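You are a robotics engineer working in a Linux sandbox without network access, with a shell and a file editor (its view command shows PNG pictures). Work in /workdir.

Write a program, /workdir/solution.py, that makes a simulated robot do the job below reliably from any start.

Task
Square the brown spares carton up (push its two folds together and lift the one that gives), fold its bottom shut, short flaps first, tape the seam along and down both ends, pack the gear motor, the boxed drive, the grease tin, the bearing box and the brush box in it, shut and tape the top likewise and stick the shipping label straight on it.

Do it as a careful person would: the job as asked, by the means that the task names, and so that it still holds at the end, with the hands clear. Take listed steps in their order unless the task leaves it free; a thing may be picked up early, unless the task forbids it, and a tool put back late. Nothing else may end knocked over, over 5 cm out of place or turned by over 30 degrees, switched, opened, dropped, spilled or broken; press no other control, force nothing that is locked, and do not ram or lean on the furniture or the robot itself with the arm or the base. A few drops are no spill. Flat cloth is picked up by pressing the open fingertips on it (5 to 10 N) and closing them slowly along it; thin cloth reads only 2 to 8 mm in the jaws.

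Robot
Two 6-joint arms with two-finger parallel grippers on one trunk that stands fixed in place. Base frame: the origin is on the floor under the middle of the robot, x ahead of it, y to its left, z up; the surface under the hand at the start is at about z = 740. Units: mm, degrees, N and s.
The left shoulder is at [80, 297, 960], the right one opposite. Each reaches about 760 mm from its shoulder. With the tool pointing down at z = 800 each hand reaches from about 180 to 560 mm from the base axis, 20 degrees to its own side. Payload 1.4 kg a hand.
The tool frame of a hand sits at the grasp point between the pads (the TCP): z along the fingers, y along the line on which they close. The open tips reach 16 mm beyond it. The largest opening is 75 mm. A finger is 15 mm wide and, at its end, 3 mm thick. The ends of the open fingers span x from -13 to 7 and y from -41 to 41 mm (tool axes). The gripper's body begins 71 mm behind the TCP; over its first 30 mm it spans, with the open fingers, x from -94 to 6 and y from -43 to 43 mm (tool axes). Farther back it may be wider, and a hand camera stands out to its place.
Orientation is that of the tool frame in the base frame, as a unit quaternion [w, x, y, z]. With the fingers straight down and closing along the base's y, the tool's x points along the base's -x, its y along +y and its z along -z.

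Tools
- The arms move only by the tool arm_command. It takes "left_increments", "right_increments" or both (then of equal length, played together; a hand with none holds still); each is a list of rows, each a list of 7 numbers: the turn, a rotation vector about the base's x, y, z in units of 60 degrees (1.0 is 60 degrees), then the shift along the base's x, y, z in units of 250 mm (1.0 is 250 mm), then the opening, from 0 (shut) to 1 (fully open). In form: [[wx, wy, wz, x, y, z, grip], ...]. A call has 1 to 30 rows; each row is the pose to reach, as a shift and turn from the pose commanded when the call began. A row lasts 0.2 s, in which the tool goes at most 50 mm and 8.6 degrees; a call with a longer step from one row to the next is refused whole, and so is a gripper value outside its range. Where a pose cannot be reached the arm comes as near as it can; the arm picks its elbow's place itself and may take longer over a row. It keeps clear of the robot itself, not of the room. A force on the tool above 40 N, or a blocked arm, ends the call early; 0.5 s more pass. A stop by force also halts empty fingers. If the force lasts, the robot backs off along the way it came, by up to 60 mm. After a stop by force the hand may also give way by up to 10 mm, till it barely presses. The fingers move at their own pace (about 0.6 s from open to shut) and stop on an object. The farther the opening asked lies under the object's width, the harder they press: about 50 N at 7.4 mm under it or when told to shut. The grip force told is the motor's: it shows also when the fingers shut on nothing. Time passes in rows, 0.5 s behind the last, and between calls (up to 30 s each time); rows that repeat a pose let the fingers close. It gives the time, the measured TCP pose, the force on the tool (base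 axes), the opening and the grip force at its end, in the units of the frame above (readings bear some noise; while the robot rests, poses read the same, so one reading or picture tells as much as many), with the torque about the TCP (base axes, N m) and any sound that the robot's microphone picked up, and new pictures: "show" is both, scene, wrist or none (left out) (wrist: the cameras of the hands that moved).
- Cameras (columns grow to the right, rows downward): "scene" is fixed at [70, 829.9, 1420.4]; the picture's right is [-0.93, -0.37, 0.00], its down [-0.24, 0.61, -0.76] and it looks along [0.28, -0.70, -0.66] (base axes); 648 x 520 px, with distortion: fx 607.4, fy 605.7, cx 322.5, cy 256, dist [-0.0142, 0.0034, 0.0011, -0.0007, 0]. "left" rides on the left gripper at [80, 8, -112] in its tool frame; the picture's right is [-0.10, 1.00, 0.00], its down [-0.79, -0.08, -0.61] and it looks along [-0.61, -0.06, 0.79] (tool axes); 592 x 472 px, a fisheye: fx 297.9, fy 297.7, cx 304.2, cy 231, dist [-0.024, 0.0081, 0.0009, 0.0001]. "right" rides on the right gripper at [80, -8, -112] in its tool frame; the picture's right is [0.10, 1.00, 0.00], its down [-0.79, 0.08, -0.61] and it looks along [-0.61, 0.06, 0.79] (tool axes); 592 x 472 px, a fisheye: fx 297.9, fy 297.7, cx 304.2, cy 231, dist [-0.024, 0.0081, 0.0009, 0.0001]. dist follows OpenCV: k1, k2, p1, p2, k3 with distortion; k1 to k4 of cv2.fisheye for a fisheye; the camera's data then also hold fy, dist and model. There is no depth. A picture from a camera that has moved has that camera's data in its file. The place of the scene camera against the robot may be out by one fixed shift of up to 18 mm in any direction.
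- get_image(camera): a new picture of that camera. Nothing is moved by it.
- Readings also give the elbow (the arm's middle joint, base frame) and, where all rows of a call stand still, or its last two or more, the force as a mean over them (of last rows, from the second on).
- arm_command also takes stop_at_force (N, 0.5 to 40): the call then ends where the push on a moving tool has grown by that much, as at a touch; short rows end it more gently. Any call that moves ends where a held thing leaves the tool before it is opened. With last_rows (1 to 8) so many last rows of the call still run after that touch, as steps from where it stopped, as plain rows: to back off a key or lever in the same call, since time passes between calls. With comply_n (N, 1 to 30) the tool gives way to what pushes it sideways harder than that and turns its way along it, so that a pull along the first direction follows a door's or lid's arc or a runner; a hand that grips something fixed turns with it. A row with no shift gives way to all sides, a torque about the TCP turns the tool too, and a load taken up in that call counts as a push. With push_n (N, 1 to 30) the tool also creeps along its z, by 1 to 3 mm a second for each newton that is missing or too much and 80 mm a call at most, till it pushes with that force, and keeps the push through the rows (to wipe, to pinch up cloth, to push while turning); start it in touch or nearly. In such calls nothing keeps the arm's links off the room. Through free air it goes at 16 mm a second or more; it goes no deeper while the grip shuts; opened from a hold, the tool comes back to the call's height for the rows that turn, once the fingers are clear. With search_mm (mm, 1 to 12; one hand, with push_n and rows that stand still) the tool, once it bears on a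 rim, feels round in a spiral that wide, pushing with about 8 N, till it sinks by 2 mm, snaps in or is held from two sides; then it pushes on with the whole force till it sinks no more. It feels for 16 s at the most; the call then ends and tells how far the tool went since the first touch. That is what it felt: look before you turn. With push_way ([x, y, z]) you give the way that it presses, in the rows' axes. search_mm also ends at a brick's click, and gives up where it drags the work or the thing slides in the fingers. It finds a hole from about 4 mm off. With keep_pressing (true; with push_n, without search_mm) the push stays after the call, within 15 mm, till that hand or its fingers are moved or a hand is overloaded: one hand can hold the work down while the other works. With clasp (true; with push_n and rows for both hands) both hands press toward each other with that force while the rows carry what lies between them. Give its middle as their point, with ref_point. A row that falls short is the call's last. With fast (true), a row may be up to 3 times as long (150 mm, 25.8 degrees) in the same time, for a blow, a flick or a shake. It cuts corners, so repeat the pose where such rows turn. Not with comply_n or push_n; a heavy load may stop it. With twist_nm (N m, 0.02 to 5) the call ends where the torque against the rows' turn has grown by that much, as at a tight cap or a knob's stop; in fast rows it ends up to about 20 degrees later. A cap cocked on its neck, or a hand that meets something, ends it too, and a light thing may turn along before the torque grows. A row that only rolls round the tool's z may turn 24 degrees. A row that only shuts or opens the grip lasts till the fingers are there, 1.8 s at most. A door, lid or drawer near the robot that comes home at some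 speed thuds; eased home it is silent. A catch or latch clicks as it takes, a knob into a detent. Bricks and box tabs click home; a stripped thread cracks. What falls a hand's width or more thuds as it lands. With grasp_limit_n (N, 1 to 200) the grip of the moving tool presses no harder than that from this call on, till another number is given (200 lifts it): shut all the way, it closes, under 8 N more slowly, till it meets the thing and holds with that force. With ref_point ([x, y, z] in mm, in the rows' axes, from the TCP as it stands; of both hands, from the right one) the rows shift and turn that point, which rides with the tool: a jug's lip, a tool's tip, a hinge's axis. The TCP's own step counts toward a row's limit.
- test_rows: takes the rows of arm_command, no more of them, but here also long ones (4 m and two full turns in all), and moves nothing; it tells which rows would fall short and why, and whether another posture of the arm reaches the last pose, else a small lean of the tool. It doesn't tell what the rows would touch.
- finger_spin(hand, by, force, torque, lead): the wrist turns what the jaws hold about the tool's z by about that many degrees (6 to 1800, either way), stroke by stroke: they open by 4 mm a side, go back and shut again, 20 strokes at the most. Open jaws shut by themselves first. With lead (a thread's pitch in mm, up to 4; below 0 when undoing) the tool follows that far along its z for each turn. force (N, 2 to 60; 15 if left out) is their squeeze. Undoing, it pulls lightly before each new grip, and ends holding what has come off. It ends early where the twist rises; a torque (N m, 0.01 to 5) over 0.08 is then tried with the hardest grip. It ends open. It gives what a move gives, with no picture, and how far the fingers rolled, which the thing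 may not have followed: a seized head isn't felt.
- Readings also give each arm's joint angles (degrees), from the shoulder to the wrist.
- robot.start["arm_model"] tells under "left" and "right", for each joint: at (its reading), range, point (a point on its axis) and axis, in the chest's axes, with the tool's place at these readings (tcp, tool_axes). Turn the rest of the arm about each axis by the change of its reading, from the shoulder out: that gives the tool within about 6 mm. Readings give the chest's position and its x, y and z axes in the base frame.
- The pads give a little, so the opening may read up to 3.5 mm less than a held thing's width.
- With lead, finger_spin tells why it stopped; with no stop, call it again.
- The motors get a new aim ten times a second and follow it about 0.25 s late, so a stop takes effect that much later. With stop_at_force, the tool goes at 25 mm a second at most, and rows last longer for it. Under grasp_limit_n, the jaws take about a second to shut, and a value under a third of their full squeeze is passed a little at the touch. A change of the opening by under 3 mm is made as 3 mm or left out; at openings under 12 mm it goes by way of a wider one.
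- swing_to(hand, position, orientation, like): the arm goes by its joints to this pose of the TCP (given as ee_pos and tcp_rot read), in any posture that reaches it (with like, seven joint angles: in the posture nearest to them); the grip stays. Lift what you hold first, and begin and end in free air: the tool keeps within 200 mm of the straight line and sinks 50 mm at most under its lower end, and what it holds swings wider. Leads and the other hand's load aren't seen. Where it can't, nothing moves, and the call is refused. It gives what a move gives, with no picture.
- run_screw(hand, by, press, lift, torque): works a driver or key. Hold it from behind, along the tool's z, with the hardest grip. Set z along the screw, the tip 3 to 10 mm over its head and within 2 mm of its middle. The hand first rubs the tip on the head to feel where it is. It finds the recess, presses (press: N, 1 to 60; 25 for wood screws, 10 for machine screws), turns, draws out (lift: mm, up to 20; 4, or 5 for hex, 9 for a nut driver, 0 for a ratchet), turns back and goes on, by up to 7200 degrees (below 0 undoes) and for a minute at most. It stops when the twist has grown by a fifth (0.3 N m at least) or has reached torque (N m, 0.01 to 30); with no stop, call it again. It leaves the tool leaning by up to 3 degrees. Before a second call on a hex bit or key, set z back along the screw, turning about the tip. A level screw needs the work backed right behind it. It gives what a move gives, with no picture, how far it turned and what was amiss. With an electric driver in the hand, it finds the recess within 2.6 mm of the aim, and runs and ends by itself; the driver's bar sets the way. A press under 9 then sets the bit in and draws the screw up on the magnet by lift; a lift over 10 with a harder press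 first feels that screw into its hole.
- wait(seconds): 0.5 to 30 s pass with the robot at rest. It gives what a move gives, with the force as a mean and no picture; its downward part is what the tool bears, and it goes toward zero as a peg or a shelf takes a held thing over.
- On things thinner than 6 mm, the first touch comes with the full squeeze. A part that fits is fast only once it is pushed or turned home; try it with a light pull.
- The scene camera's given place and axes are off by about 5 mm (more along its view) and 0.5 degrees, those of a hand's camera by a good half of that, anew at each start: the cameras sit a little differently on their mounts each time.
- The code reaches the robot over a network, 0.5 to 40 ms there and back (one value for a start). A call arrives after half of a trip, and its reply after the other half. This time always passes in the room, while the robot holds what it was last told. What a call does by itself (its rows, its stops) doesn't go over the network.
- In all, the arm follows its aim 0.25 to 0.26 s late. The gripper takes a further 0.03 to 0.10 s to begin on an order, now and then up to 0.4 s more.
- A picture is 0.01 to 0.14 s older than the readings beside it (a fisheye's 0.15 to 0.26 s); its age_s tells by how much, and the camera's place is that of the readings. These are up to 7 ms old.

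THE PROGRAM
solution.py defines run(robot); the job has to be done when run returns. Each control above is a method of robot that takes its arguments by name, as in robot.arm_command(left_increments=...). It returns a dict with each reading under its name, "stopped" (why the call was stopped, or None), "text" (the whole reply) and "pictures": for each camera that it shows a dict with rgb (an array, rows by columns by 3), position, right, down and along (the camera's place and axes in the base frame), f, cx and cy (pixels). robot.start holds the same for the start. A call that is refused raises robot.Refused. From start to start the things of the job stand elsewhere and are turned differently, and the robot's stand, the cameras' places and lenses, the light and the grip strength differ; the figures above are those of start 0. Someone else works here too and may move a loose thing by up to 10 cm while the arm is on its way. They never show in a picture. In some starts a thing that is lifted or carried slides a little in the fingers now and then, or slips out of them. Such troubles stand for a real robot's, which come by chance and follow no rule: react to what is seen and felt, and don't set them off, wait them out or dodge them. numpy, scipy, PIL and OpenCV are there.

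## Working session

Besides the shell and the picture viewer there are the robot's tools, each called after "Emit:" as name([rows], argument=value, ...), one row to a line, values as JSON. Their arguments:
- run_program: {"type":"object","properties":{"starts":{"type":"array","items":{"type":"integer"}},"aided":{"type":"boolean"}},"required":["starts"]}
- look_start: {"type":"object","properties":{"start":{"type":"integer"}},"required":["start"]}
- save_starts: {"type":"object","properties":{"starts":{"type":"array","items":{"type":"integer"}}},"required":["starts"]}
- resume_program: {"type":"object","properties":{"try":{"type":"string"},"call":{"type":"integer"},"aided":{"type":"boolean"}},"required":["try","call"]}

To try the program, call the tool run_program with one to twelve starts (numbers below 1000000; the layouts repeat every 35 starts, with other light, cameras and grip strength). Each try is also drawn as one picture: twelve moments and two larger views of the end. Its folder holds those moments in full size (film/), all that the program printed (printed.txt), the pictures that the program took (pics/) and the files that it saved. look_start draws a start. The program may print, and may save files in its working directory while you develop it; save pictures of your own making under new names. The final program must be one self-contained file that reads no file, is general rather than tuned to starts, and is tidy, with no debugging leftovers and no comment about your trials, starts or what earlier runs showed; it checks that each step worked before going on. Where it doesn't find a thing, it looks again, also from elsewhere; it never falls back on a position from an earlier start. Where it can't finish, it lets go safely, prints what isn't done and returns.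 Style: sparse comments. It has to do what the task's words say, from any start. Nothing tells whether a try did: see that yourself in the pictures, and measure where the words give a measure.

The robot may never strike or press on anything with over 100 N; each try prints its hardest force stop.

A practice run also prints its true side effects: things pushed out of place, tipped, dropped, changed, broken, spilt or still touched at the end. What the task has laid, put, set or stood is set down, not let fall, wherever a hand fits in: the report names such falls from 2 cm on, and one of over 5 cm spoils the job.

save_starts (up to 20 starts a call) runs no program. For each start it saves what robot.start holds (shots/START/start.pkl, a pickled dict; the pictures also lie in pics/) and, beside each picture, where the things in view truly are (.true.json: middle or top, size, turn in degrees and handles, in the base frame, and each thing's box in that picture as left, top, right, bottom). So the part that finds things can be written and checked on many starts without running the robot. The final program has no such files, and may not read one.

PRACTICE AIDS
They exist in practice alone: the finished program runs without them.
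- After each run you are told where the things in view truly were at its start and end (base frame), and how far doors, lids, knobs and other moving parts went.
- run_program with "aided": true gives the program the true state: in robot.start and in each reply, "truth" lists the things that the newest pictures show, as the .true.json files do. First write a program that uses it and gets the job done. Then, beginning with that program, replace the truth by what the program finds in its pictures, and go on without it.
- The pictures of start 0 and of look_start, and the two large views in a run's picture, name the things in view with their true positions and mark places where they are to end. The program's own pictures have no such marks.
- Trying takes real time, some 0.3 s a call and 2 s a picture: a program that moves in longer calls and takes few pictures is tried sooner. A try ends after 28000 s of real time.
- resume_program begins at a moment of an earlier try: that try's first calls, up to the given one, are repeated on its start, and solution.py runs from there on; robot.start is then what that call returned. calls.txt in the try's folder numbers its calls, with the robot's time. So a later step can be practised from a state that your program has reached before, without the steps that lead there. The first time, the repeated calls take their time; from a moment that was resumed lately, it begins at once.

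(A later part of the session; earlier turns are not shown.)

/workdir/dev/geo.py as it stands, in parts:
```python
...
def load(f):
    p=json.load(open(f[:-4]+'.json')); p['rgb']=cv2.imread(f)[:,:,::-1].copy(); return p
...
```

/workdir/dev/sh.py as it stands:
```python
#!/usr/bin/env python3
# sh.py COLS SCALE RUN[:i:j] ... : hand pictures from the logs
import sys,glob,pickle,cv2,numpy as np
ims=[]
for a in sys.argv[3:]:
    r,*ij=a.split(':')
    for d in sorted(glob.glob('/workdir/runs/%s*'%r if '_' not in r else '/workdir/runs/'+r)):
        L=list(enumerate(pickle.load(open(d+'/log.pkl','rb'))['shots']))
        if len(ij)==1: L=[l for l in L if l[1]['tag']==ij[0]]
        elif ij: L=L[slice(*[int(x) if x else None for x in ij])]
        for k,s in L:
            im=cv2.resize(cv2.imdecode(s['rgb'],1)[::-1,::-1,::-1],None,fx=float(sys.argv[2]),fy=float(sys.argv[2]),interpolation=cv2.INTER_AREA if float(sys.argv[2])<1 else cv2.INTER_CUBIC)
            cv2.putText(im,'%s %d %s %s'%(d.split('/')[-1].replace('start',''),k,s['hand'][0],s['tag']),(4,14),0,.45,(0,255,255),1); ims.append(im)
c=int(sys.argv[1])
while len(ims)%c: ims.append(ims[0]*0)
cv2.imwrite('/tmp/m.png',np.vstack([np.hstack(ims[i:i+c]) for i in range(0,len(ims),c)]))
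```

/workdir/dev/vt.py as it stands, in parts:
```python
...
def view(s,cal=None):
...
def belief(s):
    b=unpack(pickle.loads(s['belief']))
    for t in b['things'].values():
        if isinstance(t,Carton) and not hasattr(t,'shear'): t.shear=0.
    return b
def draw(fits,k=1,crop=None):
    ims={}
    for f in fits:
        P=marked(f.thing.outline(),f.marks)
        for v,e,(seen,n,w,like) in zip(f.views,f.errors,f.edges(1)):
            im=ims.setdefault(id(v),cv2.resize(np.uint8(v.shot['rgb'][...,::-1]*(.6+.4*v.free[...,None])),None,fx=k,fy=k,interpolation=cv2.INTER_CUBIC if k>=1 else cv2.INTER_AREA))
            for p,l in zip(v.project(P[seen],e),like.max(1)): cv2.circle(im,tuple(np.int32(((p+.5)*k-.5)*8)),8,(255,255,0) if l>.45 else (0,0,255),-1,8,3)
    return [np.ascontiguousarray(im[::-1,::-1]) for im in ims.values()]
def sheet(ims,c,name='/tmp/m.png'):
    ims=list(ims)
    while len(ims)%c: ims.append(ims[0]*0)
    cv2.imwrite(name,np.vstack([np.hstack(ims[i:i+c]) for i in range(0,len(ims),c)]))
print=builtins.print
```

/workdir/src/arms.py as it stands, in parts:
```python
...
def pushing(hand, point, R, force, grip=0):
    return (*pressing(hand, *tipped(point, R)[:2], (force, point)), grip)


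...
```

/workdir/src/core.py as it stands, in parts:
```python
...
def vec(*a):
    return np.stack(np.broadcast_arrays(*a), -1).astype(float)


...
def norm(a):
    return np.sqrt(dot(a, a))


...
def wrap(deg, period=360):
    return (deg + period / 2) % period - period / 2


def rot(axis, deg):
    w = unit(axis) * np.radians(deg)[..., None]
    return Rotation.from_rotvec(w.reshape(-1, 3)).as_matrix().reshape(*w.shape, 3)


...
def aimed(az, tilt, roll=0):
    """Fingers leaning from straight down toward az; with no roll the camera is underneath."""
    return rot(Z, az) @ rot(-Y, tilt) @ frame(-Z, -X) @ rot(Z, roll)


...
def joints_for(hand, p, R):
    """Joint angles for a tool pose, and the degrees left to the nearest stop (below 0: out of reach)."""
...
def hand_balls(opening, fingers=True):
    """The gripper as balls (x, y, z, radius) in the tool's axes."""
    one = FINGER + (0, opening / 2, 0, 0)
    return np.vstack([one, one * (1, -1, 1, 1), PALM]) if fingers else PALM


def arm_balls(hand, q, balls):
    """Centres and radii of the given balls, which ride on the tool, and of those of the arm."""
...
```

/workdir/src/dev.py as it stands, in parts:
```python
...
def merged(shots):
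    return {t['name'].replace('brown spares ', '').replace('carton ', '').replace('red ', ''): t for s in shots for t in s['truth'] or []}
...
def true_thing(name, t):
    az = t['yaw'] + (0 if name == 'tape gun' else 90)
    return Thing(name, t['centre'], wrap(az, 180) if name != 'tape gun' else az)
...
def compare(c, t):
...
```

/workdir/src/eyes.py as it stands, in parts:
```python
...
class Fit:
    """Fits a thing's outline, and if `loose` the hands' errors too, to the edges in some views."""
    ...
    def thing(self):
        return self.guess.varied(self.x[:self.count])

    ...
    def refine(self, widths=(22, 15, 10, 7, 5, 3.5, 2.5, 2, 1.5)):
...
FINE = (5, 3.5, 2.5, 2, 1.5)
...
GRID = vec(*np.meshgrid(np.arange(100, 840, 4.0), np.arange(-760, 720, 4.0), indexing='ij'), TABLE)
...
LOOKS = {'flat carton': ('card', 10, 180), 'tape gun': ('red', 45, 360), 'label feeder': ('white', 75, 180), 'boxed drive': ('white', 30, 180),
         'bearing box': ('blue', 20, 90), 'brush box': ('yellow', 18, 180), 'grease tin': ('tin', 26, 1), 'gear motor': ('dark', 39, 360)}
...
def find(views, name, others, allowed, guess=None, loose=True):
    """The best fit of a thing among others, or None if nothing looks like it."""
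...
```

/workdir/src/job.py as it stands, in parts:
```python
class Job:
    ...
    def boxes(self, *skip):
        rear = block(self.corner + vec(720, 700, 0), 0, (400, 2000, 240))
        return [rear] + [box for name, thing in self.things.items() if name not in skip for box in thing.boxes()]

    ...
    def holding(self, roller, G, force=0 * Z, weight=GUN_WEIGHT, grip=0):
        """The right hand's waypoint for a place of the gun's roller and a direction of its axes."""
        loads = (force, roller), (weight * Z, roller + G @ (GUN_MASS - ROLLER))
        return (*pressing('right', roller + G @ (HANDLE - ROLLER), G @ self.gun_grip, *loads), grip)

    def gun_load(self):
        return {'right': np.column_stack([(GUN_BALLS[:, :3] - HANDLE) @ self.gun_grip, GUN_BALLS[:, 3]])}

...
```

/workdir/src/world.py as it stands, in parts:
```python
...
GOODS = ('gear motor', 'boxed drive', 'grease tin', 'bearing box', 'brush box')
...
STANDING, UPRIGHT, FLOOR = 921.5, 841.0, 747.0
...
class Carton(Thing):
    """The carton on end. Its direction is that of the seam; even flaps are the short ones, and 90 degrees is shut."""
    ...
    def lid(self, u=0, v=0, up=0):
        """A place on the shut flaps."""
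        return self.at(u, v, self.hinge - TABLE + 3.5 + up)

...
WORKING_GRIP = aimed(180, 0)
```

```bash
cd /workdir; sed -n 160,169p src/core.py; sed -n 185,221p src/core.py; cat > /tmp/a.py <<'E'
exec(open('/workdir/dev/vt.py').read())
job=object.__new__(Job); job.gun_grip=WORKING_GRIP
def case(c,paz=-45,plean=45,pin=(25,35),F=20):
    A=rot(Z,c.az); wall=131.5
    def at(along,up,tilt,push=0,press=0):
        G=A@rot(-Y,tilt)@np.column_stack([-Z,X,-Y]); return job.holding(c.lid(along,0,up),G,A@vec(push,0,-press))
    L=pushing('left',c.lid(*pin),aimed(c.az+paz,plean),-F*Z); ql,room=joints_for('left',*L[:2]); a,ra=arm_balls('left',ql,hand_balls(0))
    out=[]
    for st in ((-85,13,48,0,7),(-120,13,48,0,6),(-158,13,48),(-170,0,48),(-wall,-47,48,6),(-wall,-43,26,6),(-165,-40,30),(-175,0,40),(-160,45,40)):
        b,rb=arm_balls('right',joints_for('right',*at(*st)[:2])[0],hand_balls(22)); d=norm(a[:,None]-b)-ra[:,None]-rb; i,j=np.unravel_index(d.argmin(),d.shape)
        out.append('%d(%d,%d)'%(d.min(),i-len(a),j-len(b)))
    return ' '.join(out)+' room %d'%room
for nm,c in (('21',Carton((425,35),-40,UPRIGHT)),('23',Carton((450,5),-22,STANDING)),('norm top',Carton((405,0),-30,UPRIGHT)),('norm bot',Carton((405,0),-22,STANDING)),('22',Carton((457,70),-20,STANDING)),('22t',Carton((457,70),-30,UPRIGHT))):
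    print(nm,case(c)); print('   -60,45',case(c,-60,45)); print('   -60,30',case(c,-60,30)); print('   -45,30',case(c,-45,30));print('   F12',case(c,F=12))
E
python3 /tmp/a.py
```

```text
    return chain(hand, q + np.degrees(torque / STIFFNESS))[:2]


PALM = np.array([(x, y, -77, 12) for x in (-84, -57, -30, -3) for y in (-33, -11, 11, 33)]
                + [(-44, 0, z, 31) for z in (-110, -140, -170)] + [(-80, 0, -96, 15), (91, -8, -124, 22), (91, 8, -124, 22)]
                + [(x, 0, -122, 12) for x in (0, 22, 44, 66)], float)
FINGER = np.array([(x, r, z, r) for z, r, xs in ((14, 2, (-6, 5)), (2, 3.5, (-17, -7, 4)), (-12, 6, (-28, -14, 1)),
                                                 (-28, 8, (-42, -22, -1)), (-48, 11, (-80, -55, -30, -4))) for x in xs], float)


    return centres, np.concatenate([balls[:, 3], [r for _, r in links]])


def block(centre, az, size):
    """An upright box on the table, as middle, axes and half sizes."""
    return vec(centre[0], centre[1], TABLE + size[2] / 2), rot(Z, az), np.array(size) / 2


def gaps(centres, radii, boxes):
    """The distance from each ball to the nearest box."""
    flat = centres.reshape(-1, 3).astype(np.float32)
    least = np.full(len(flat), 999, np.float32)
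    for middle, axes, half in boxes:
        d = np.abs(np.float32(axes.T) @ flat.T - np.float32(middle @ axes)[:, None]) - np.float32(half)[:, None]
        least = np.minimum(least, np.sqrt((np.maximum(d, 0) ** 2).sum(0)) + np.minimum(d.max(0), 0))
    return least.reshape(centres.shape[:-1]) - radii


def link_box(a, b, r):
    return (a + b) / 2, frame(b - a, X if abs(unit(b - a)[0]) < .9 else Y), vec(r, r, norm(b - a) / 2 + r / 2)


def arm_boxes(hand, p, R, opening):
    at, axes = chain(hand, joints_for(hand, p, R)[0])[2:]
    up = -SIDE[hand] * axes[4]
    parts = [((x, s * (opening / 2 + y), z), (dx, y, dz)) for s in (1, -1)
             for x, y, z, dx, dz in ((-5, 3.5, 7, 12, 9), (-15, 7, -12, 22, 10), (-40, 13, -46, 47, 24))]
    parts += [((-44, 0, -78), (51, 45, 10)), ((-44, 0, -140), (30, 30, 56)), ((46, 0, -124), (62, 24, 18))]
    return [(p + R @ vec(*c), R, vec(*half)) for c, half in parts] + [
        link_box(at[4] + 15 * up, at[4] - 74 * up, 34), link_box(at[2], at[3], 36), link_box(at[1], at[2], 40)]


TOP = (vec(400, 0, TABLE - 200), EYE, vec(1500, 1500, 200))
TRUNK = [(vec(60, 300 * s, 850), EYE, vec(50, 50, 115)) for s in (1, -1)] + [
    (vec(-80, 0, 1100), EYE, vec(55, 50, 400)), (vec(0, 0, 750), EYE, vec(162, 460, 112))]


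21 29(-2,-60) 7(-1,-60) -13(-2,-63) -18(-1,-63) 31(-1,-60) 23(-8,-56) 9(-2,-60) -16(-2,-63) -19(-3,-66) room 37
   -60,45 18(-2,-60) 4(-1,-60) -24(-2,-66) -23(-2,-51) 18(-2,-45) 36(-7,-56) 8(-2,-63) -26(-2,-66) -32(-3,-71) room 29
   -60,30 4(-2,-60) -6(-2,-60) -34(-2,-66) -37(-2,-51) 5(-2,-45) 23(-3,-60) -3(-2,-63) -40(-2,-66) -39(-3,-68) room 25
   -45,30 12(-2,-60) -4(-2,-60) -26(-2,-63) -28(-2,-48) 15(-2,-45) 22(-7,-51) -3(-2,-60) -31(-2,-63) -34(-3,-66) room 30
   F12 34(-2,-60) 9(-1,-60) -10(-2,-63) -16(-1,-63) 35(-1,-60) 35(-8,-56) 12(-2,-60) -12(-2,-63) -14(-3,-66) room 36
23 71(-7,-56) 72(-6,-56) 57(-5,-56) 59(-3,-71) 68(-7,-56) 49(-8,-70) 54(-6,-56) 56(-5,-56) 54(-5,-70) room 35
   -60,45 83(-6,-56) 80(-6,-56) 59(-3,-71) 57(-3,-71) 78(-6,-56) 61(-7,-70) 62(-6,-55) 60(-3,-71) 63(-4,-70) room 29
   -60,30 61(-5,-56) 56(-5,-56) 43(-3,-70) 40(-3,-70) 55(-5,-56) 37(-6,-71) 39(-5,-55) 44(-4,-55) 52(-4,-70) room 18
   -45,30 59(-6,-56) 57(-5,-56) 41(-3,-70) 38(-3,-70) 56(-6,-56) 29(-7,-70) 37(-5,-56) 41(-4,-55) 43(-4,-70) room 23
   F12 80(-7,-56) 78(-7,-56) 60(-5,-56) 63(-3,-71) 75(-7,-56) 50(-8,-71) 56(-7,-55) 57(-6,-55) 55(-5,-70) room 34
norm top 76(-8,-56) 85(-7,-56) 51(-2,-71) 48(-1,-71) 93(-8,-56) 44(-9,-55) 63(-7,-56) 50(-2,-71) 43(-3,-71) room 43
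   -60,45 94(-7,-56) 85(-2,-51) 44(-2,-71) 43(-1,-71) 91(-1,-60) 59(-8,-56) 73(-2,-69) 43(-2,-71) 38(-3,-71) room 37
   -60,30 80(-3,-45) 68(-2,-51) 28(-2,-71) 29(-2,-56) 79(-2,-45) 45(-7,-56) 56(-2,-69) 27(-2,-71) 19(-3,-71) room 30
   -45,30 84(-3,-45) 74(-2,-51) 33(-2,-71) 33(-2,-56) 82(-1,-60) 37(-8,-56) 62(-2,-69) 31(-2,-71) 21(-3,-71) room 34
   F12 85(-8,-56) 88(-1,-60) 56(-2,-71) 51(-1,-71) 96(-1,-60) 48(-9,-56) 70(-7,-56) 55(-2,-71) 46(-6,-55) room 42
norm bot 80(-8,-56) 83(-7,-56) 74(-6,-55) 77(-2,-71) 87(-7,-56) 56(-8,-71) 66(-7,-55) 71(-6,-55) 68(-5,-70) room 41
   -60,45 93(-7,-56) 95(-6,-56) 74(-3,-71) 75(-3,-56) 101(-7,-56) 70(-8,-55) 77(-6,-56) 74(-3,-71) 75(-5,-55) room 36
   -60,30 80(-6,-56) 74(-3,-56) 57(-3,-70) 58(-3,-55) 87(-6,-56) 46(-7,-56) 59(-5,-56) 56(-3,-70) 59(-4,-70) room 27
   -45,30 77(-6,-56) 79(-6,-56) 56(-3,-71) 57(-3,-56) 83(-6,-56) 40(-8,-55) 56(-6,-56) 56(-3,-71) 54(-5,-55) room 30
   F12 86(-8,-56) 88(-7,-56) 76(-6,-55) 80(-2,-71) 94(-8,-55) 57(-9,-55) 68(-7,-56) 73(-6,-55) 66(-6,-55) room 40
22 65(-7,-56) 64(-6,-56) 30(-3,-71) 29(-3,-71) 57(-7,-56) 38(-8,-70) 36(-6,-56) 32(-3,-71) 29(-5,-70) room 37
   -60,45 75(-6,-56) 63(-2,-69) 27(-3,-71) 27(-3,-71) 66(-6,-56) 48(-7,-71) 44(-5,-56) 28(-3,-71) 35(-4,-70) room 31
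   -60,30 57(-5,-54) 37(-3,-56) 12(-3,-70) 12(-3,-70) 47(-5,-56) 23(-6,-71) 23(-5,-56) 13(-3,-70) 23(-4,-70) room 21
   -45,30 58(-6,-54) 47(-3,-54) 10(-3,-71) 10(-3,-71) 49(-6,-56) 19(-7,-71) 22(-5,-56) 11(-3,-71) 15(-4,-70) room 27
   F12 74(-7,-54) 71(-6,-56) 35(-3,-71) 34(-3,-71) 64(-7,-56) 39(-8,-71) 41(-6,-56) 36(-5,-56) 29(-5,-71) room 36
22t 52(-2,-60) 30(-1,-60) 1(-2,-66) 3(-1,-63) 44(-1,-60) 22(-8,-56) 32(-2,-60) 1(-2,-66) -4(-3,-69) room 38
   -60,45 43(-2,-60) 28(-1,-60) -8(-2,-69) -5(-2,-69) 36(-1,-60) 34(-7,-56) 28(-2,-63) -7(-2,-69) -16(-3,-71) room 30
   -60,30 28(-2,-60) 15(-2,-60) -23(-2,-69) -19(-2,-54) 24(-2,-45) 16(-7,-56) 13(-2,-63) -21(-2,-69) -34(-3,-71) room 25
   -45,30 34(-2,-60) 17(-2,-60) -16(-2,-66) -12(-2,-51) 30(-2,-45) 15(-7,-56) 19(-2,-60) -15(-2,-66) -27(-3,-69) room 30
   F12 57(-2,-60) 32(-1,-60) 6(-2,-66) 5(-1,-63) 47(-1,-60) 30(-8,-56) 34(-2,-60) 6(-2,-66) 1(-3,-66) room 37
```

```bash
cd /workdir; cat >> /tmp/a.py <<'E'
print()
for nm,c in (('21',Carton((425,35),-40,UPRIGHT)),('23',Carton((450,5),-22,STANDING))): print(nm,case(c,F=0))
E
python3 /tmp/a.py | tail -2; for s in 22 24; do grep -h -B2 -A1 "other arm" runs/106_start$s/log.txt | cut -c1-200; done; grep -n "32[0-4]\.[0-9] s" runs/106_start23/calls.txt; sed -n '/^\[8\]/,/^\[9\]/p' runs/106_start23/log.txt | cut -c1-160 | head -9
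```

```text
21 42(-2,-60) 13(-1,-60) -7(-2,-60) -15(-1,-60) 41(-1,-60) 54(-8,-54) 17(-2,-60) -9(-2,-60) -7(-3,-63) room 35
23 95(-8,-56) 90(-7,-56) 63(-6,-56) 71(-5,-56) 89(-7,-56) 55(-11,-55) 62(-7,-56) 60(-6,-56) 54(-6,-70) room 32
  [-131.5  -43.    26.     6. ] [-133.7    3.2  -42. ] [2.8 0.1 3.1]
  ~ cut c[452.  80. 871.] az-20 tip0 lean0 w[90.0] bb=90 fb=90 lb=90 l[ 70. -41.  91.] r[-38.  22. -51.]
   >> 336 right hand out of reach, approached as far as the arm can: row 14 (row 14: the arm would meet the other arm; short by 4.0 mm and 0.0 degrees)
AGAIN t=336 tape the bottom right hand out of reach, approached as far as the arm can ['tape:1477', 'go:1438', 'move:351']
  [-131.5  -43.    26.     6. ] [-133.3    2.6  -45.3] [-0.5  5.3  3.1]
  ~ cut c[456.   5. 871.] az-24 tip0 lean-0 w[90.8] bb=90 fb=90 lb=90 rb=90 l[ 68. -46.  94.] r[-36.  22. -56.]
   >> 298 right hand out of reach, approached as far as the arm can: row 15 (row 15: the arm would meet the other arm; short by 4.0 mm and 0.0 degrees)
AGAIN t=298 tape the bottom right hand out of reach, approached as far as the arm can ['tape:1477', 'go:1438', 'move:351']
176:176 322.1 s arm_command
177:177 322.9 s swing_to
[8] tape the bottom t=242
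  spot moved [-5. -2.] -1 tape(-11,2,0)
  ~ gripped gun in hand: centre [ 4.9 -8.1  1.1] handle [ 4.2 -5.9  1.1] 21.9 51.6
  ~ held c[466.  -4. 871.] az-23 tip0 lean-0 w[90.2] bb=90 fb=90 lb=90 rb=90 l[ 57. -46.  67.] r[-11.  -3. -13.]
    roller 0.82;  aim [  0.  -6. -10.] true [ -7.1  -8.2 -11.2]
  [160 -40   0] [155.8  -0.4 -38.7] [10.1  0.3  5.9]
  [131.5 -40.    0.   -6. ] [129.2  -4.5 -46. ] [10.1  0.3  5.9]
  [131.5 -40.    0.   -8. ] [120.3  -2.4 -46.4] [10.   2.5  5.9]
  ~ wall c[460.   0. 871.] az-24 tip0 lean0 w[90.2] bb=90 fb=90 lb=90 rb=90 l[ 52. -43.  67.] r[ 44. -27.  -6.]
```

```bash
cd /workdir; sed -i "s/hand_balls(22))/np.vstack([hand_balls(22),job.gun_load()['right']]))/" /tmp/a.py; python3 - <<'E'
s=open('/tmp/a.py').read()
s=s[:s.index('for nm,c in')]+'''
for nm,c in (('21',Carton((425,35),-40,UPRIGHT)),('23',Carton((450,5),-22,STANDING)),('24',Carton((456,5),-24,STANDING)),('22',Carton((452,80),-20,STANDING)),('norm top',Carton((405,0),-30,UPRIGHT)),('14 top',Carton((406,-7),-36,UPRIGHT)),('norm bot',Carton((405,0),-22,STANDING))):
    print(nm,case(c)); print('   F0',case(c,F=0))
'''
exec(s)
E
```

```text
21 3(-37,-17) -22(-2,-38) -46(-2,-37) -43(-2,-37) 8(-37,-21) -6(-37,-21) -17(-3,-38) -33(-2,-37) -32(-3,-37) room 37
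   F0 28(-2,-38) -5(-2,-38) -48(-2,-38) -47(-2,-38) 37(-1,-38) 12(-37,-32) 1(-3,-38) -31(-2,-38) -32(-3,-37) room 35
23 23(-37,-17) 29(-33,-17) 42(-8,-32) 48(-7,-31) 6(-41,-17) -8(-37,-19) 25(-29,-17) 43(-8,-31) 37(-8,-33) room 35
   F0 49(-33,-32) 73(-29,-17) 55(-8,-31) 63(-8,-31) 40(-29,-17) 11(-29,-21) 62(-7,-79) 57(-8,-30) 43(-8,-31) room 32
24 20(-37,-17) 28(-33,-17) 38(-8,-32) 41(-7,-31) 6(-41,-17) -10(-37,-19) 25(-29,-17) 37(-7,-30) 32(-8,-33) room 33
   F0 49(-33,-32) 61(-3,-38) 50(-8,-31) 54(-3,-37) 41(-29,-17) 13(-29,-21) 55(-7,-79) 51(-6,-79) 37(-8,-31) room 30
22 26(-37,-17) 25(-3,-38) 25(-3,-94) 25(-3,-94) 1(-41,-17) -17(-37,-19) 20(-29,-17) 26(-3,-94) 24(-8,-33) room 38
   F0 49(-33,-32) 34(-3,-38) 29(-3,-37) 25(-3,-37) 38(-29,-17) 11(-41,-32) 39(-5,-38) 35(-4,-38) 27(-7,-29) room 36
norm top 11(-37,-17) 16(-37,-17) 35(-2,-38) 36(-2,-38) 9(-41,-17) -12(-41,-21) 12(-29,-17) 37(-2,-37) 30(-8,-31) room 43
   F0 46(-33,-32) 52(-2,-38) 34(-2,-38) 35(-2,-38) 56(-33,-32) 13(-37,-32) 61(-3,-38) 38(-2,-38) 39(-3,-38) room 40
14 top 3(-37,-17) 12(-33,-17) 5(-2,-38) 5(-2,-38) 10(-41,-17) -7(-45,-17) 14(-29,-17) 10(-2,-38) 11(-3,-37) room 40
   F0 46(-33,-32) 28(-2,-38) 4(-2,-38) 3(-2,-38) 55(-1,-38) 14(-37,-32) 39(-3,-38) 10(-2,-38) 11(-3,-38) room 37
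norm bot 21(-37,-17) 28(-37,-17) 52(-8,-31) 59(-8,-31) 8(-41,-17) -15(-41,-17) 23(-29,-17) 52(-8,-31) 45(-8,-32) room 41
   F0 47(-33,-32) 68(-29,-17) 66(-8,-31) 75(-8,-31) 49(-29,-17) 15(-37,-32) 72(-15,-31) 68(-8,-30) 50(-11,-32) room 38
```

```bash
cd /workdir; cat > /tmp/a.py <<'E'
exec(open('/workdir/dev/vt.py').read())
job=object.__new__(Job); job.gun_grip=WORKING_GRIP
def case(c,paz=-45,plean=45,pin=(25,35),F=10):
    A=rot(Z,c.az); wall=131.5
    def at(along,up,tilt,push=0,press=0):
        G=A@rot(-Y,tilt)@np.column_stack([-Z,X,-Y]); return job.holding(c.lid(along,0,up),G,A@vec(push,0,-press))
    L=pushing('left',c.lid(*pin),aimed(c.az+paz,plean),-F*Z); ql,room=joints_for('left',*L[:2]); a,ra=arm_balls('left',ql,hand_balls(0))
    out=[]
    for st in ((-85,13,48,0,7),(-120,13,48,0,6),(-158,13,48),(-170,0,48),(-wall,-47,48,6)):
        b,rb=arm_balls('right',joints_for('right',*at(*st)[:2])[0],np.vstack([hand_balls(22),job.gun_load()['right']])); d=norm(a[:,None]-b)-ra[:,None]-rb
        out.append(d.min())
    r=[joints_for('right',*at(*st)[:2])[1] for st in ((140,40,0),(160,10,0),(160,-40,0),(wall,-40,0,-8),(wall+2,32,0),(102,13,8,0,7),(32,13,12,0,7),(-85,13,48,0,7),(-170,0,48),(-wall,-47,48,6),(-wall,-43,26,6),(-160,45,40))]
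    return '%3d(%d)/%3d'%(min(r),np.argmin(r),min(out))
print(' '*16,*['%10d'%a for a in range(-40,-5,5)])
for h in (STANDING,UPRIGHT):
  for x,y in ((405,0),(405,40),(405,80),(455,0),(455,40),(455,80),(405,-40)):
    print(h,x,'%4d'%y,*['%11s'%case(Carton((x,y),az,h)) for az in range(-40,-5,5)])
print()
for pin,paz,pl in (((25,35),-45,45),((50,35),-45,45),((25,35),-30,45),((25,35),-45,55),((25,35),-30,55),((50,35),-20,55)):
    print(pin,paz,pl,*['%11s'%case(Carton((455,80),az,UPRIGHT),paz,pl,pin) for az in range(-40,-5,5)])
E
python3 /tmp/a.py
```

```text
                        -40        -35        -30        -25        -20        -15        -10
921.5 405    0   37(0)/-19   34(0)/  7   31(0)/ 32   27(3)/ 30   22(3)/ 28   18(3)/ 23   14(3)/ 18
921.5 405   40   35(0)/-37   33(0)/-16   30(0)/  9   27(0)/ 30   23(0)/ 27   19(1)/ 24   14(1)/ 18
921.5 405   80  31(11)/-50   31(0)/-37   28(0)/-16   24(0)/  7   20(0)/ 26   16(0)/ 23    9(1)/ 18
921.5 455    0   30(0)/-23   27(0)/ -1   23(0)/ 23   19(0)/ 21   14(1)/ 16    6(1)/ 12   -8(1)/ 12
921.5 455   40   29(0)/-44   25(0)/-26   21(0)/ -2   17(0)/ 21   11(1)/ 17    2(1)/ 12  -15(1)/ 10
921.5 455   80   27(0)/-47   23(0)/-52   19(0)/-27   14(0)/ -1    7(1)/ 18   -9(1)/ 13  -24(1)/  9
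921.5 405  -40   35(9)/  3   31(3)/ 29   26(3)/ 32   22(9)/ 30   17(9)/ 27   12(9)/ 22    9(9)/ 18
841.0 405    0   19(9)/-22   15(9)/  5   11(9)/ 33    7(9)/ 33    3(9)/ 30    0(9)/ 25   -2(9)/ 19
841.0 405   40   24(9)/-40   20(9)/-17   15(9)/  8   11(9)/ 31    7(9)/ 29    3(9)/ 26    0(9)/ 19
841.0 405   80   30(9)/-41   25(9)/-40   20(9)/-21   16(9)/  5   12(9)/ 28    8(9)/ 25    4(9)/ 19
841.0 455    0   18(9)/-34   14(9)/-10   10(9)/ 18    6(9)/ 21    2(9)/ 15    0(9)/  9   -3(9)/  7
841.0 455   40   24(9)/-43   19(9)/-36   15(9)/ -8   11(9)/ 21    6(9)/ 16    3(9)/ 10    0(9)/  6
841.0 455   80   29(9)/-36   25(9)/-46   20(9)/-30   15(9)/ -4   11(9)/ 17    7(9)/ 11    0(1)/  6
841.0 405  -40   14(9)/  0   10(9)/ 28    6(9)/ 33    3(9)/ 34    0(9)/ 30   -2(9)/ 24   -4(9)/ 17

(25, 35) -45 45   29(9)/-36   25(9)/-46   20(9)/-30   15(9)/ -4   11(9)/ 17    7(9)/ 11    0(1)/  6
(50, 35) -45 45   29(9)/-35   25(9)/-50   20(9)/-32   15(9)/ -4   11(9)/ 23    7(9)/ 21    0(1)/ 20
(25, 35) -30 45   29(9)/-40   25(9)/-47   20(9)/-39   15(9)/-10   11(9)/  4    7(9)/  0    0(1)/ -3
(25, 35) -45 55   29(9)/-33   25(9)/-45   20(9)/-27   15(9)/  0   11(9)/ 19    7(9)/ 16    0(1)/ 11
(25, 35) -30 55   29(9)/-39   25(9)/-50   20(9)/-35   15(9)/ -6   11(9)/  4    7(9)/  1    0(1)/  0
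(50, 35) -20 55   29(9)/-41   25(9)/-46   20(9)/-40   15(9)/-11   11(9)/ -3    7(9)/ -1    0(1)/  0
```

```bash
cd /workdir; cat > /tmp/a.py <<'E'
exec(open('/workdir/dev/vt.py').read())
# re-run every close-up of a loose thing; keep the cases for later tests
cases=[]
for run in ('106',):
  for d in sorted(glob.glob('/workdir/runs/%s_*'%run)):
    for k,s in enumerate(pickle.load(open(d+'/log.pkl','rb'))['shots']):
        if s['tag'] in('confirm/carry','look/<genexpr>'):
            b=belief(s); name=next((g for g in GOODS if g in b['things']),None)
            if name and 'carton' in b['things'] and getattr(b['things']['carton'],'hinge',0)==UPRIGHT and name in merged([s]): cases.append((d[-11:]+':%d'%k,name,s))
pickle.dump(cases,open('/workdir/data/closeups.pkl','wb')); print(len(cases))
E
python3 /tmp/a.py; cat > dev/closetest.py <<'E'
exec(open('/workdir/dev/vt.py').read())
from multiprocessing import Pool
cases=pickle.load(open('/workdir/data/closeups.pkl','rb'))
if len(sys.argv)>1: cases=[c for c in cases if c[1][:4] in sys.argv[1:]]
def one(c):
    global NOTE
    tag,name,s=c; v=view(s); b=belief(s); g=b['things'][name]; got=[]
    NOTE=lambda *a:got.append(a)
    others=[x for k,t in b['things'].items() if k!=name for x in t.boxes()]
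    f=find([v],name,others,norm(GRID-g.centre)<130,g); T=true_thing(name,merged([s])[name])
    lean=np.degrees(np.arccos(-s['poses'][s['hand']][1][2,2]))
    line='%s %s %s lean%d share %.2f fill %.2f '%(tag,name[:4],s['tag'][:4],lean,*got[-1][2:4])+(compare(f.thing,merged([s])) if f else 'NONE')+' guess'+compare(g,merged([s]))[4:]
    bad=not f or norm(f.thing.centre-T.centre)>22 or abs(wrap(f.thing.az-T.az,min(180,LOOKS[name][2])))>9 or got[-1][2]<.6
    if not f: f=Fit([v],g,(30,30,15),True,others).refine((15,10,7)+FINE)
    im=draw([f],.5)[0]; cv2.putText(im,tag[-5:],(3,12),0,.45,(0,255,255))
    return bad,line,im
out=Pool(2).map(one,cases); bad=[o for o in out if o[0]]
print(len(bad),'of',len(out)); print('\n'.join(o[1] for o in bad))
if bad: sheet([o[2] for o in bad[:25]],5)
E
time python3 dev/closetest.py
```

```text
148
38 of 148
106_start14:50 grea conf lean18 share 0.95 fill 0.00 grea(25,-49,0) guess(12,-51,0)
106_start14:56 grea conf lean11 share 0.58 fill 0.00 NONE guess(1,-4,0)
106_start16:54 grea conf lean12 share 0.31 fill 0.00 NONE guess(-13,160,0)
106_start16:57 grea look lean22 share 0.33 fill 0.04 NONE guess(-13,160,0)
106_start17:51 boxe conf lean19 share 0.96 fill 0.81 boxe(-24,15,1) guess(-18,8,1)
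106_start17:59 bear conf lean14 share 0.92 fill 0.55 bear(-24,19,2) guess(-20,9,4)
106_start17:60 bear conf lean14 share 0.87 fill 0.55 bear(-18,14,2) guess(-24,19,2)
106_start17:63 brus conf lean17 share 0.95 fill 0.72 brus(-12,19,1) guess(-17,9,1)
106_start18:50 grea conf lean39 share 0.97 fill 0.10 grea(25,-2,0) guess(-4,11,0)
106_start18:54 grea conf lean44 share 0.97 fill 0.09 grea(27,6,0) guess(12,8,0)
106_start18:55 grea conf lean45 share 0.86 fill 0.14 grea(23,3,0) guess(27,6,0)
106_start18:56 grea conf lean18 share 0.18 fill 0.00 NONE guess(28,3,0)
106_start18:64 bear conf lean9 share 0.89 fill 0.58 bear(-10,23,1) guess(-12,6,0)
106_start18:68 bear look lean29 share 0.82 fill 0.65 bear(-10,27,2) guess(-4,14,1)
106_start18:72 bear look lean28 share 0.81 fill 0.67 bear(-9,30,2) guess(-9,17,2)
106_start18:73 bear conf lean24 share 0.80 fill 0.61 bear(-2,23,1) guess(-9,30,2)
106_start18:76 bear look lean29 share 0.81 fill 0.64 bear(-8,25,1) guess(-2,23,1)
106_start19:58 grea conf lean10 share 0.96 fill 0.00 grea(-4,-22,0) guess(-14,-13,0)
106_start19:59 grea conf lean10 share 0.44 fill 0.00 NONE guess(-4,-22,0)
106_start19:64 grea conf lean9 share 0.41 fill 0.00 NONE guess(-5,-19,0)
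106_start19:67 grea look lean22 share 0.97 fill 0.10 grea(-3,-23,0) guess(-5,-19,0)
106_start20:50 boxe conf lean19 share 0.97 fill 0.86 boxe(-23,16,3) guess(-23,10,2)
106_start20:58 bear conf lean19 share 0.85 fill 0.55 bear(-24,6,1) guess(-26,5,0)
106_start20:62 brus conf lean3 share 0.78 fill 0.62 brus(-27,13,0) guess(-24,8,0)
106_start20:63 brus conf lean4 share 0.82 fill 0.63 brus(-22,8,1) guess(-27,13,0)
106_start22:62 grea look lean30 share 0.97 fill 0.18 grea(-13,-22,0) guess(-3,-22,0)
106_start22:77 brus conf lean49 share 0.66 fill 0.00 NONE guess(-10,1,-6)
106_start22:81 brus conf lean65 share 0.47 fill 0.00 NONE guess(11,-3,-2)
106_start22:85 brus conf lean64 share 0.53 fill 0.00 NONE guess(14,-3,-2)
106_start23:55 bear conf lean17 share 0.96 fill 0.56 bear(-23,11,1) guess(-19,7,3)
106_start23:56 bear conf lean17 share 0.90 fill 0.55 bear(-21,8,0) guess(-23,11,1)
106_start23:59 brus conf lean5 share 0.83 fill 0.69 brus(-18,14,1) guess(-19,6,0)
106_start24:55 grea conf lean64 share 0.98 fill 0.00 grea(22,-12,0) guess(-3,5,0)
106_start24:59 grea conf lean54 share 0.92 fill 0.00 grea(23,-3,0) guess(19,-7,0)
106_start24:60 grea conf lean55 share 0.86 fill 0.03 grea(23,-3,0) guess(23,-3,0)
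106_start24:62 grea conf lean9 share 0.54 fill 0.00 NONE guess(10,5,0)
106_start24:66 grea conf lean10 share 0.49 fill 0.00 NONE guess(1,-7,0)
106_start24:79 brus conf lean34 share 0.46 fill 0.72 brus(-16,5,2) guess(44,66,2)
real	0m25.083s
user	0m45.142s
sys	0m0.950s
```

View /tmp/m.png

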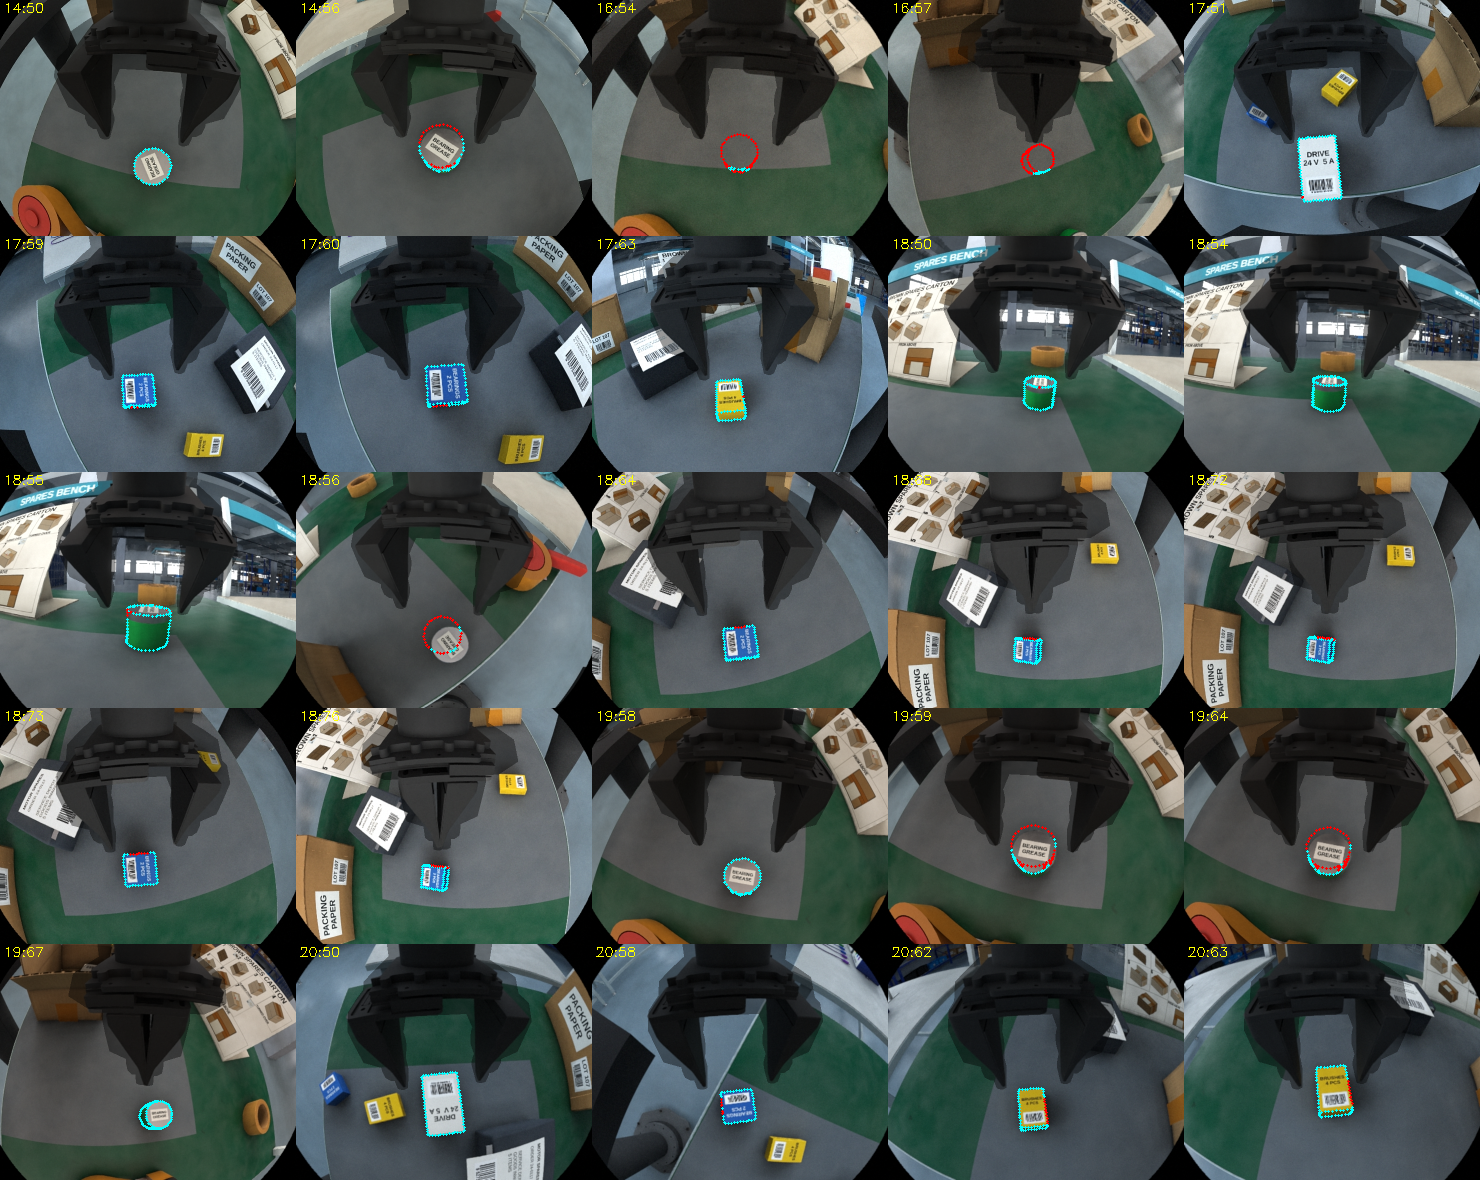

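```bash
cd /workdir; python3 dev/sh.py 3 .7 106_start22:77:78 106_start22:80:82 106_start24:55:56 106_start24:79:80 106_start18:69:70; sed -n '/^\[17\]/,$p' runs/106_start22/log.txt | grep -v "fit carton" | cut -c1-200 | head -8;  sed -n '/^\[16\]/,$p' runs/106_start18/log.txt | grep -v "fit carton" | cut -c1-200 | head -12
```

```text
[17] pack the brush box t=643
  plan left -16.4 [ 1.   8.4  4.  21.7  4.9] [-25.    0.   -4.7  -1.6   1.7  14.3  -6.7   0.3   0.3  32.3  11.5   0.3]
  relay 7.5 [353.9   4.    1.3]
    find brush box 0.66 0.00;  UNSPOTTED moved [0. 0.] 0 brus(-10,1,-6)
AGAIN t=651 pack the brush box the brush box is not where it was ['pack:1772', 'carry:1754', 'confirm:1031']
     bearing box [-28.  62.  21.] 4.0 plan [-37.  65.] {'tilt': 0}
  spot moved [22. -4.] 4 brus(11,-3,-2)
  plan left -29.5 [-17.6  23.6  11.1  28.8   4.9] [ -4.5  -0.    5.8   5.9   9.9  10.7  -4.6   0.1  -0.1  16.8 -22.7   5.1]
[16] pack the bearing box t=576
  plan left -10.4 [ 3.2 21.7  9.6 28.1  4.2] [ -9.8   0.5   8.   -6.8   0.8   0.6  -5.    0.2  -0.2  28.5 -14.3   7. ]
  spot moved [ 2. 17.] 1 bear(-10,23,1)
  spot moved [ 6. -9.] -1 bear(-4,14,1)
AGAIN t=587 pack the bearing box the fingers have met the bearing box ['pack:1775', 'carry:1757']
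     grease tin [-26. -63.  27.] -165.0 plan [-33. -78.] {'tilt': 0}
  spot moved [-6. 14.] 1 bear(-10,27,2)
  plan left -8.1 [ 5.9  9.5  9.5 22.2  4.7] [-25.   -0.    6.5  -5.6   1.8  10.3  -5.9   0.2  -0.3  26.3 -11.6   7.8]
  spot moved [  1. -10.] 0 bear(-9,17,2)
AGAIN t=608 pack the bearing box the fingers have met the bearing box ['pack:1775', 'carry:1757']
     grease tin [-26. -63.  27.] -165.0 plan [-34. -77.] {'tilt': 0}
  spot moved [-0. 13.] 0 bear(-9,30,2)
```

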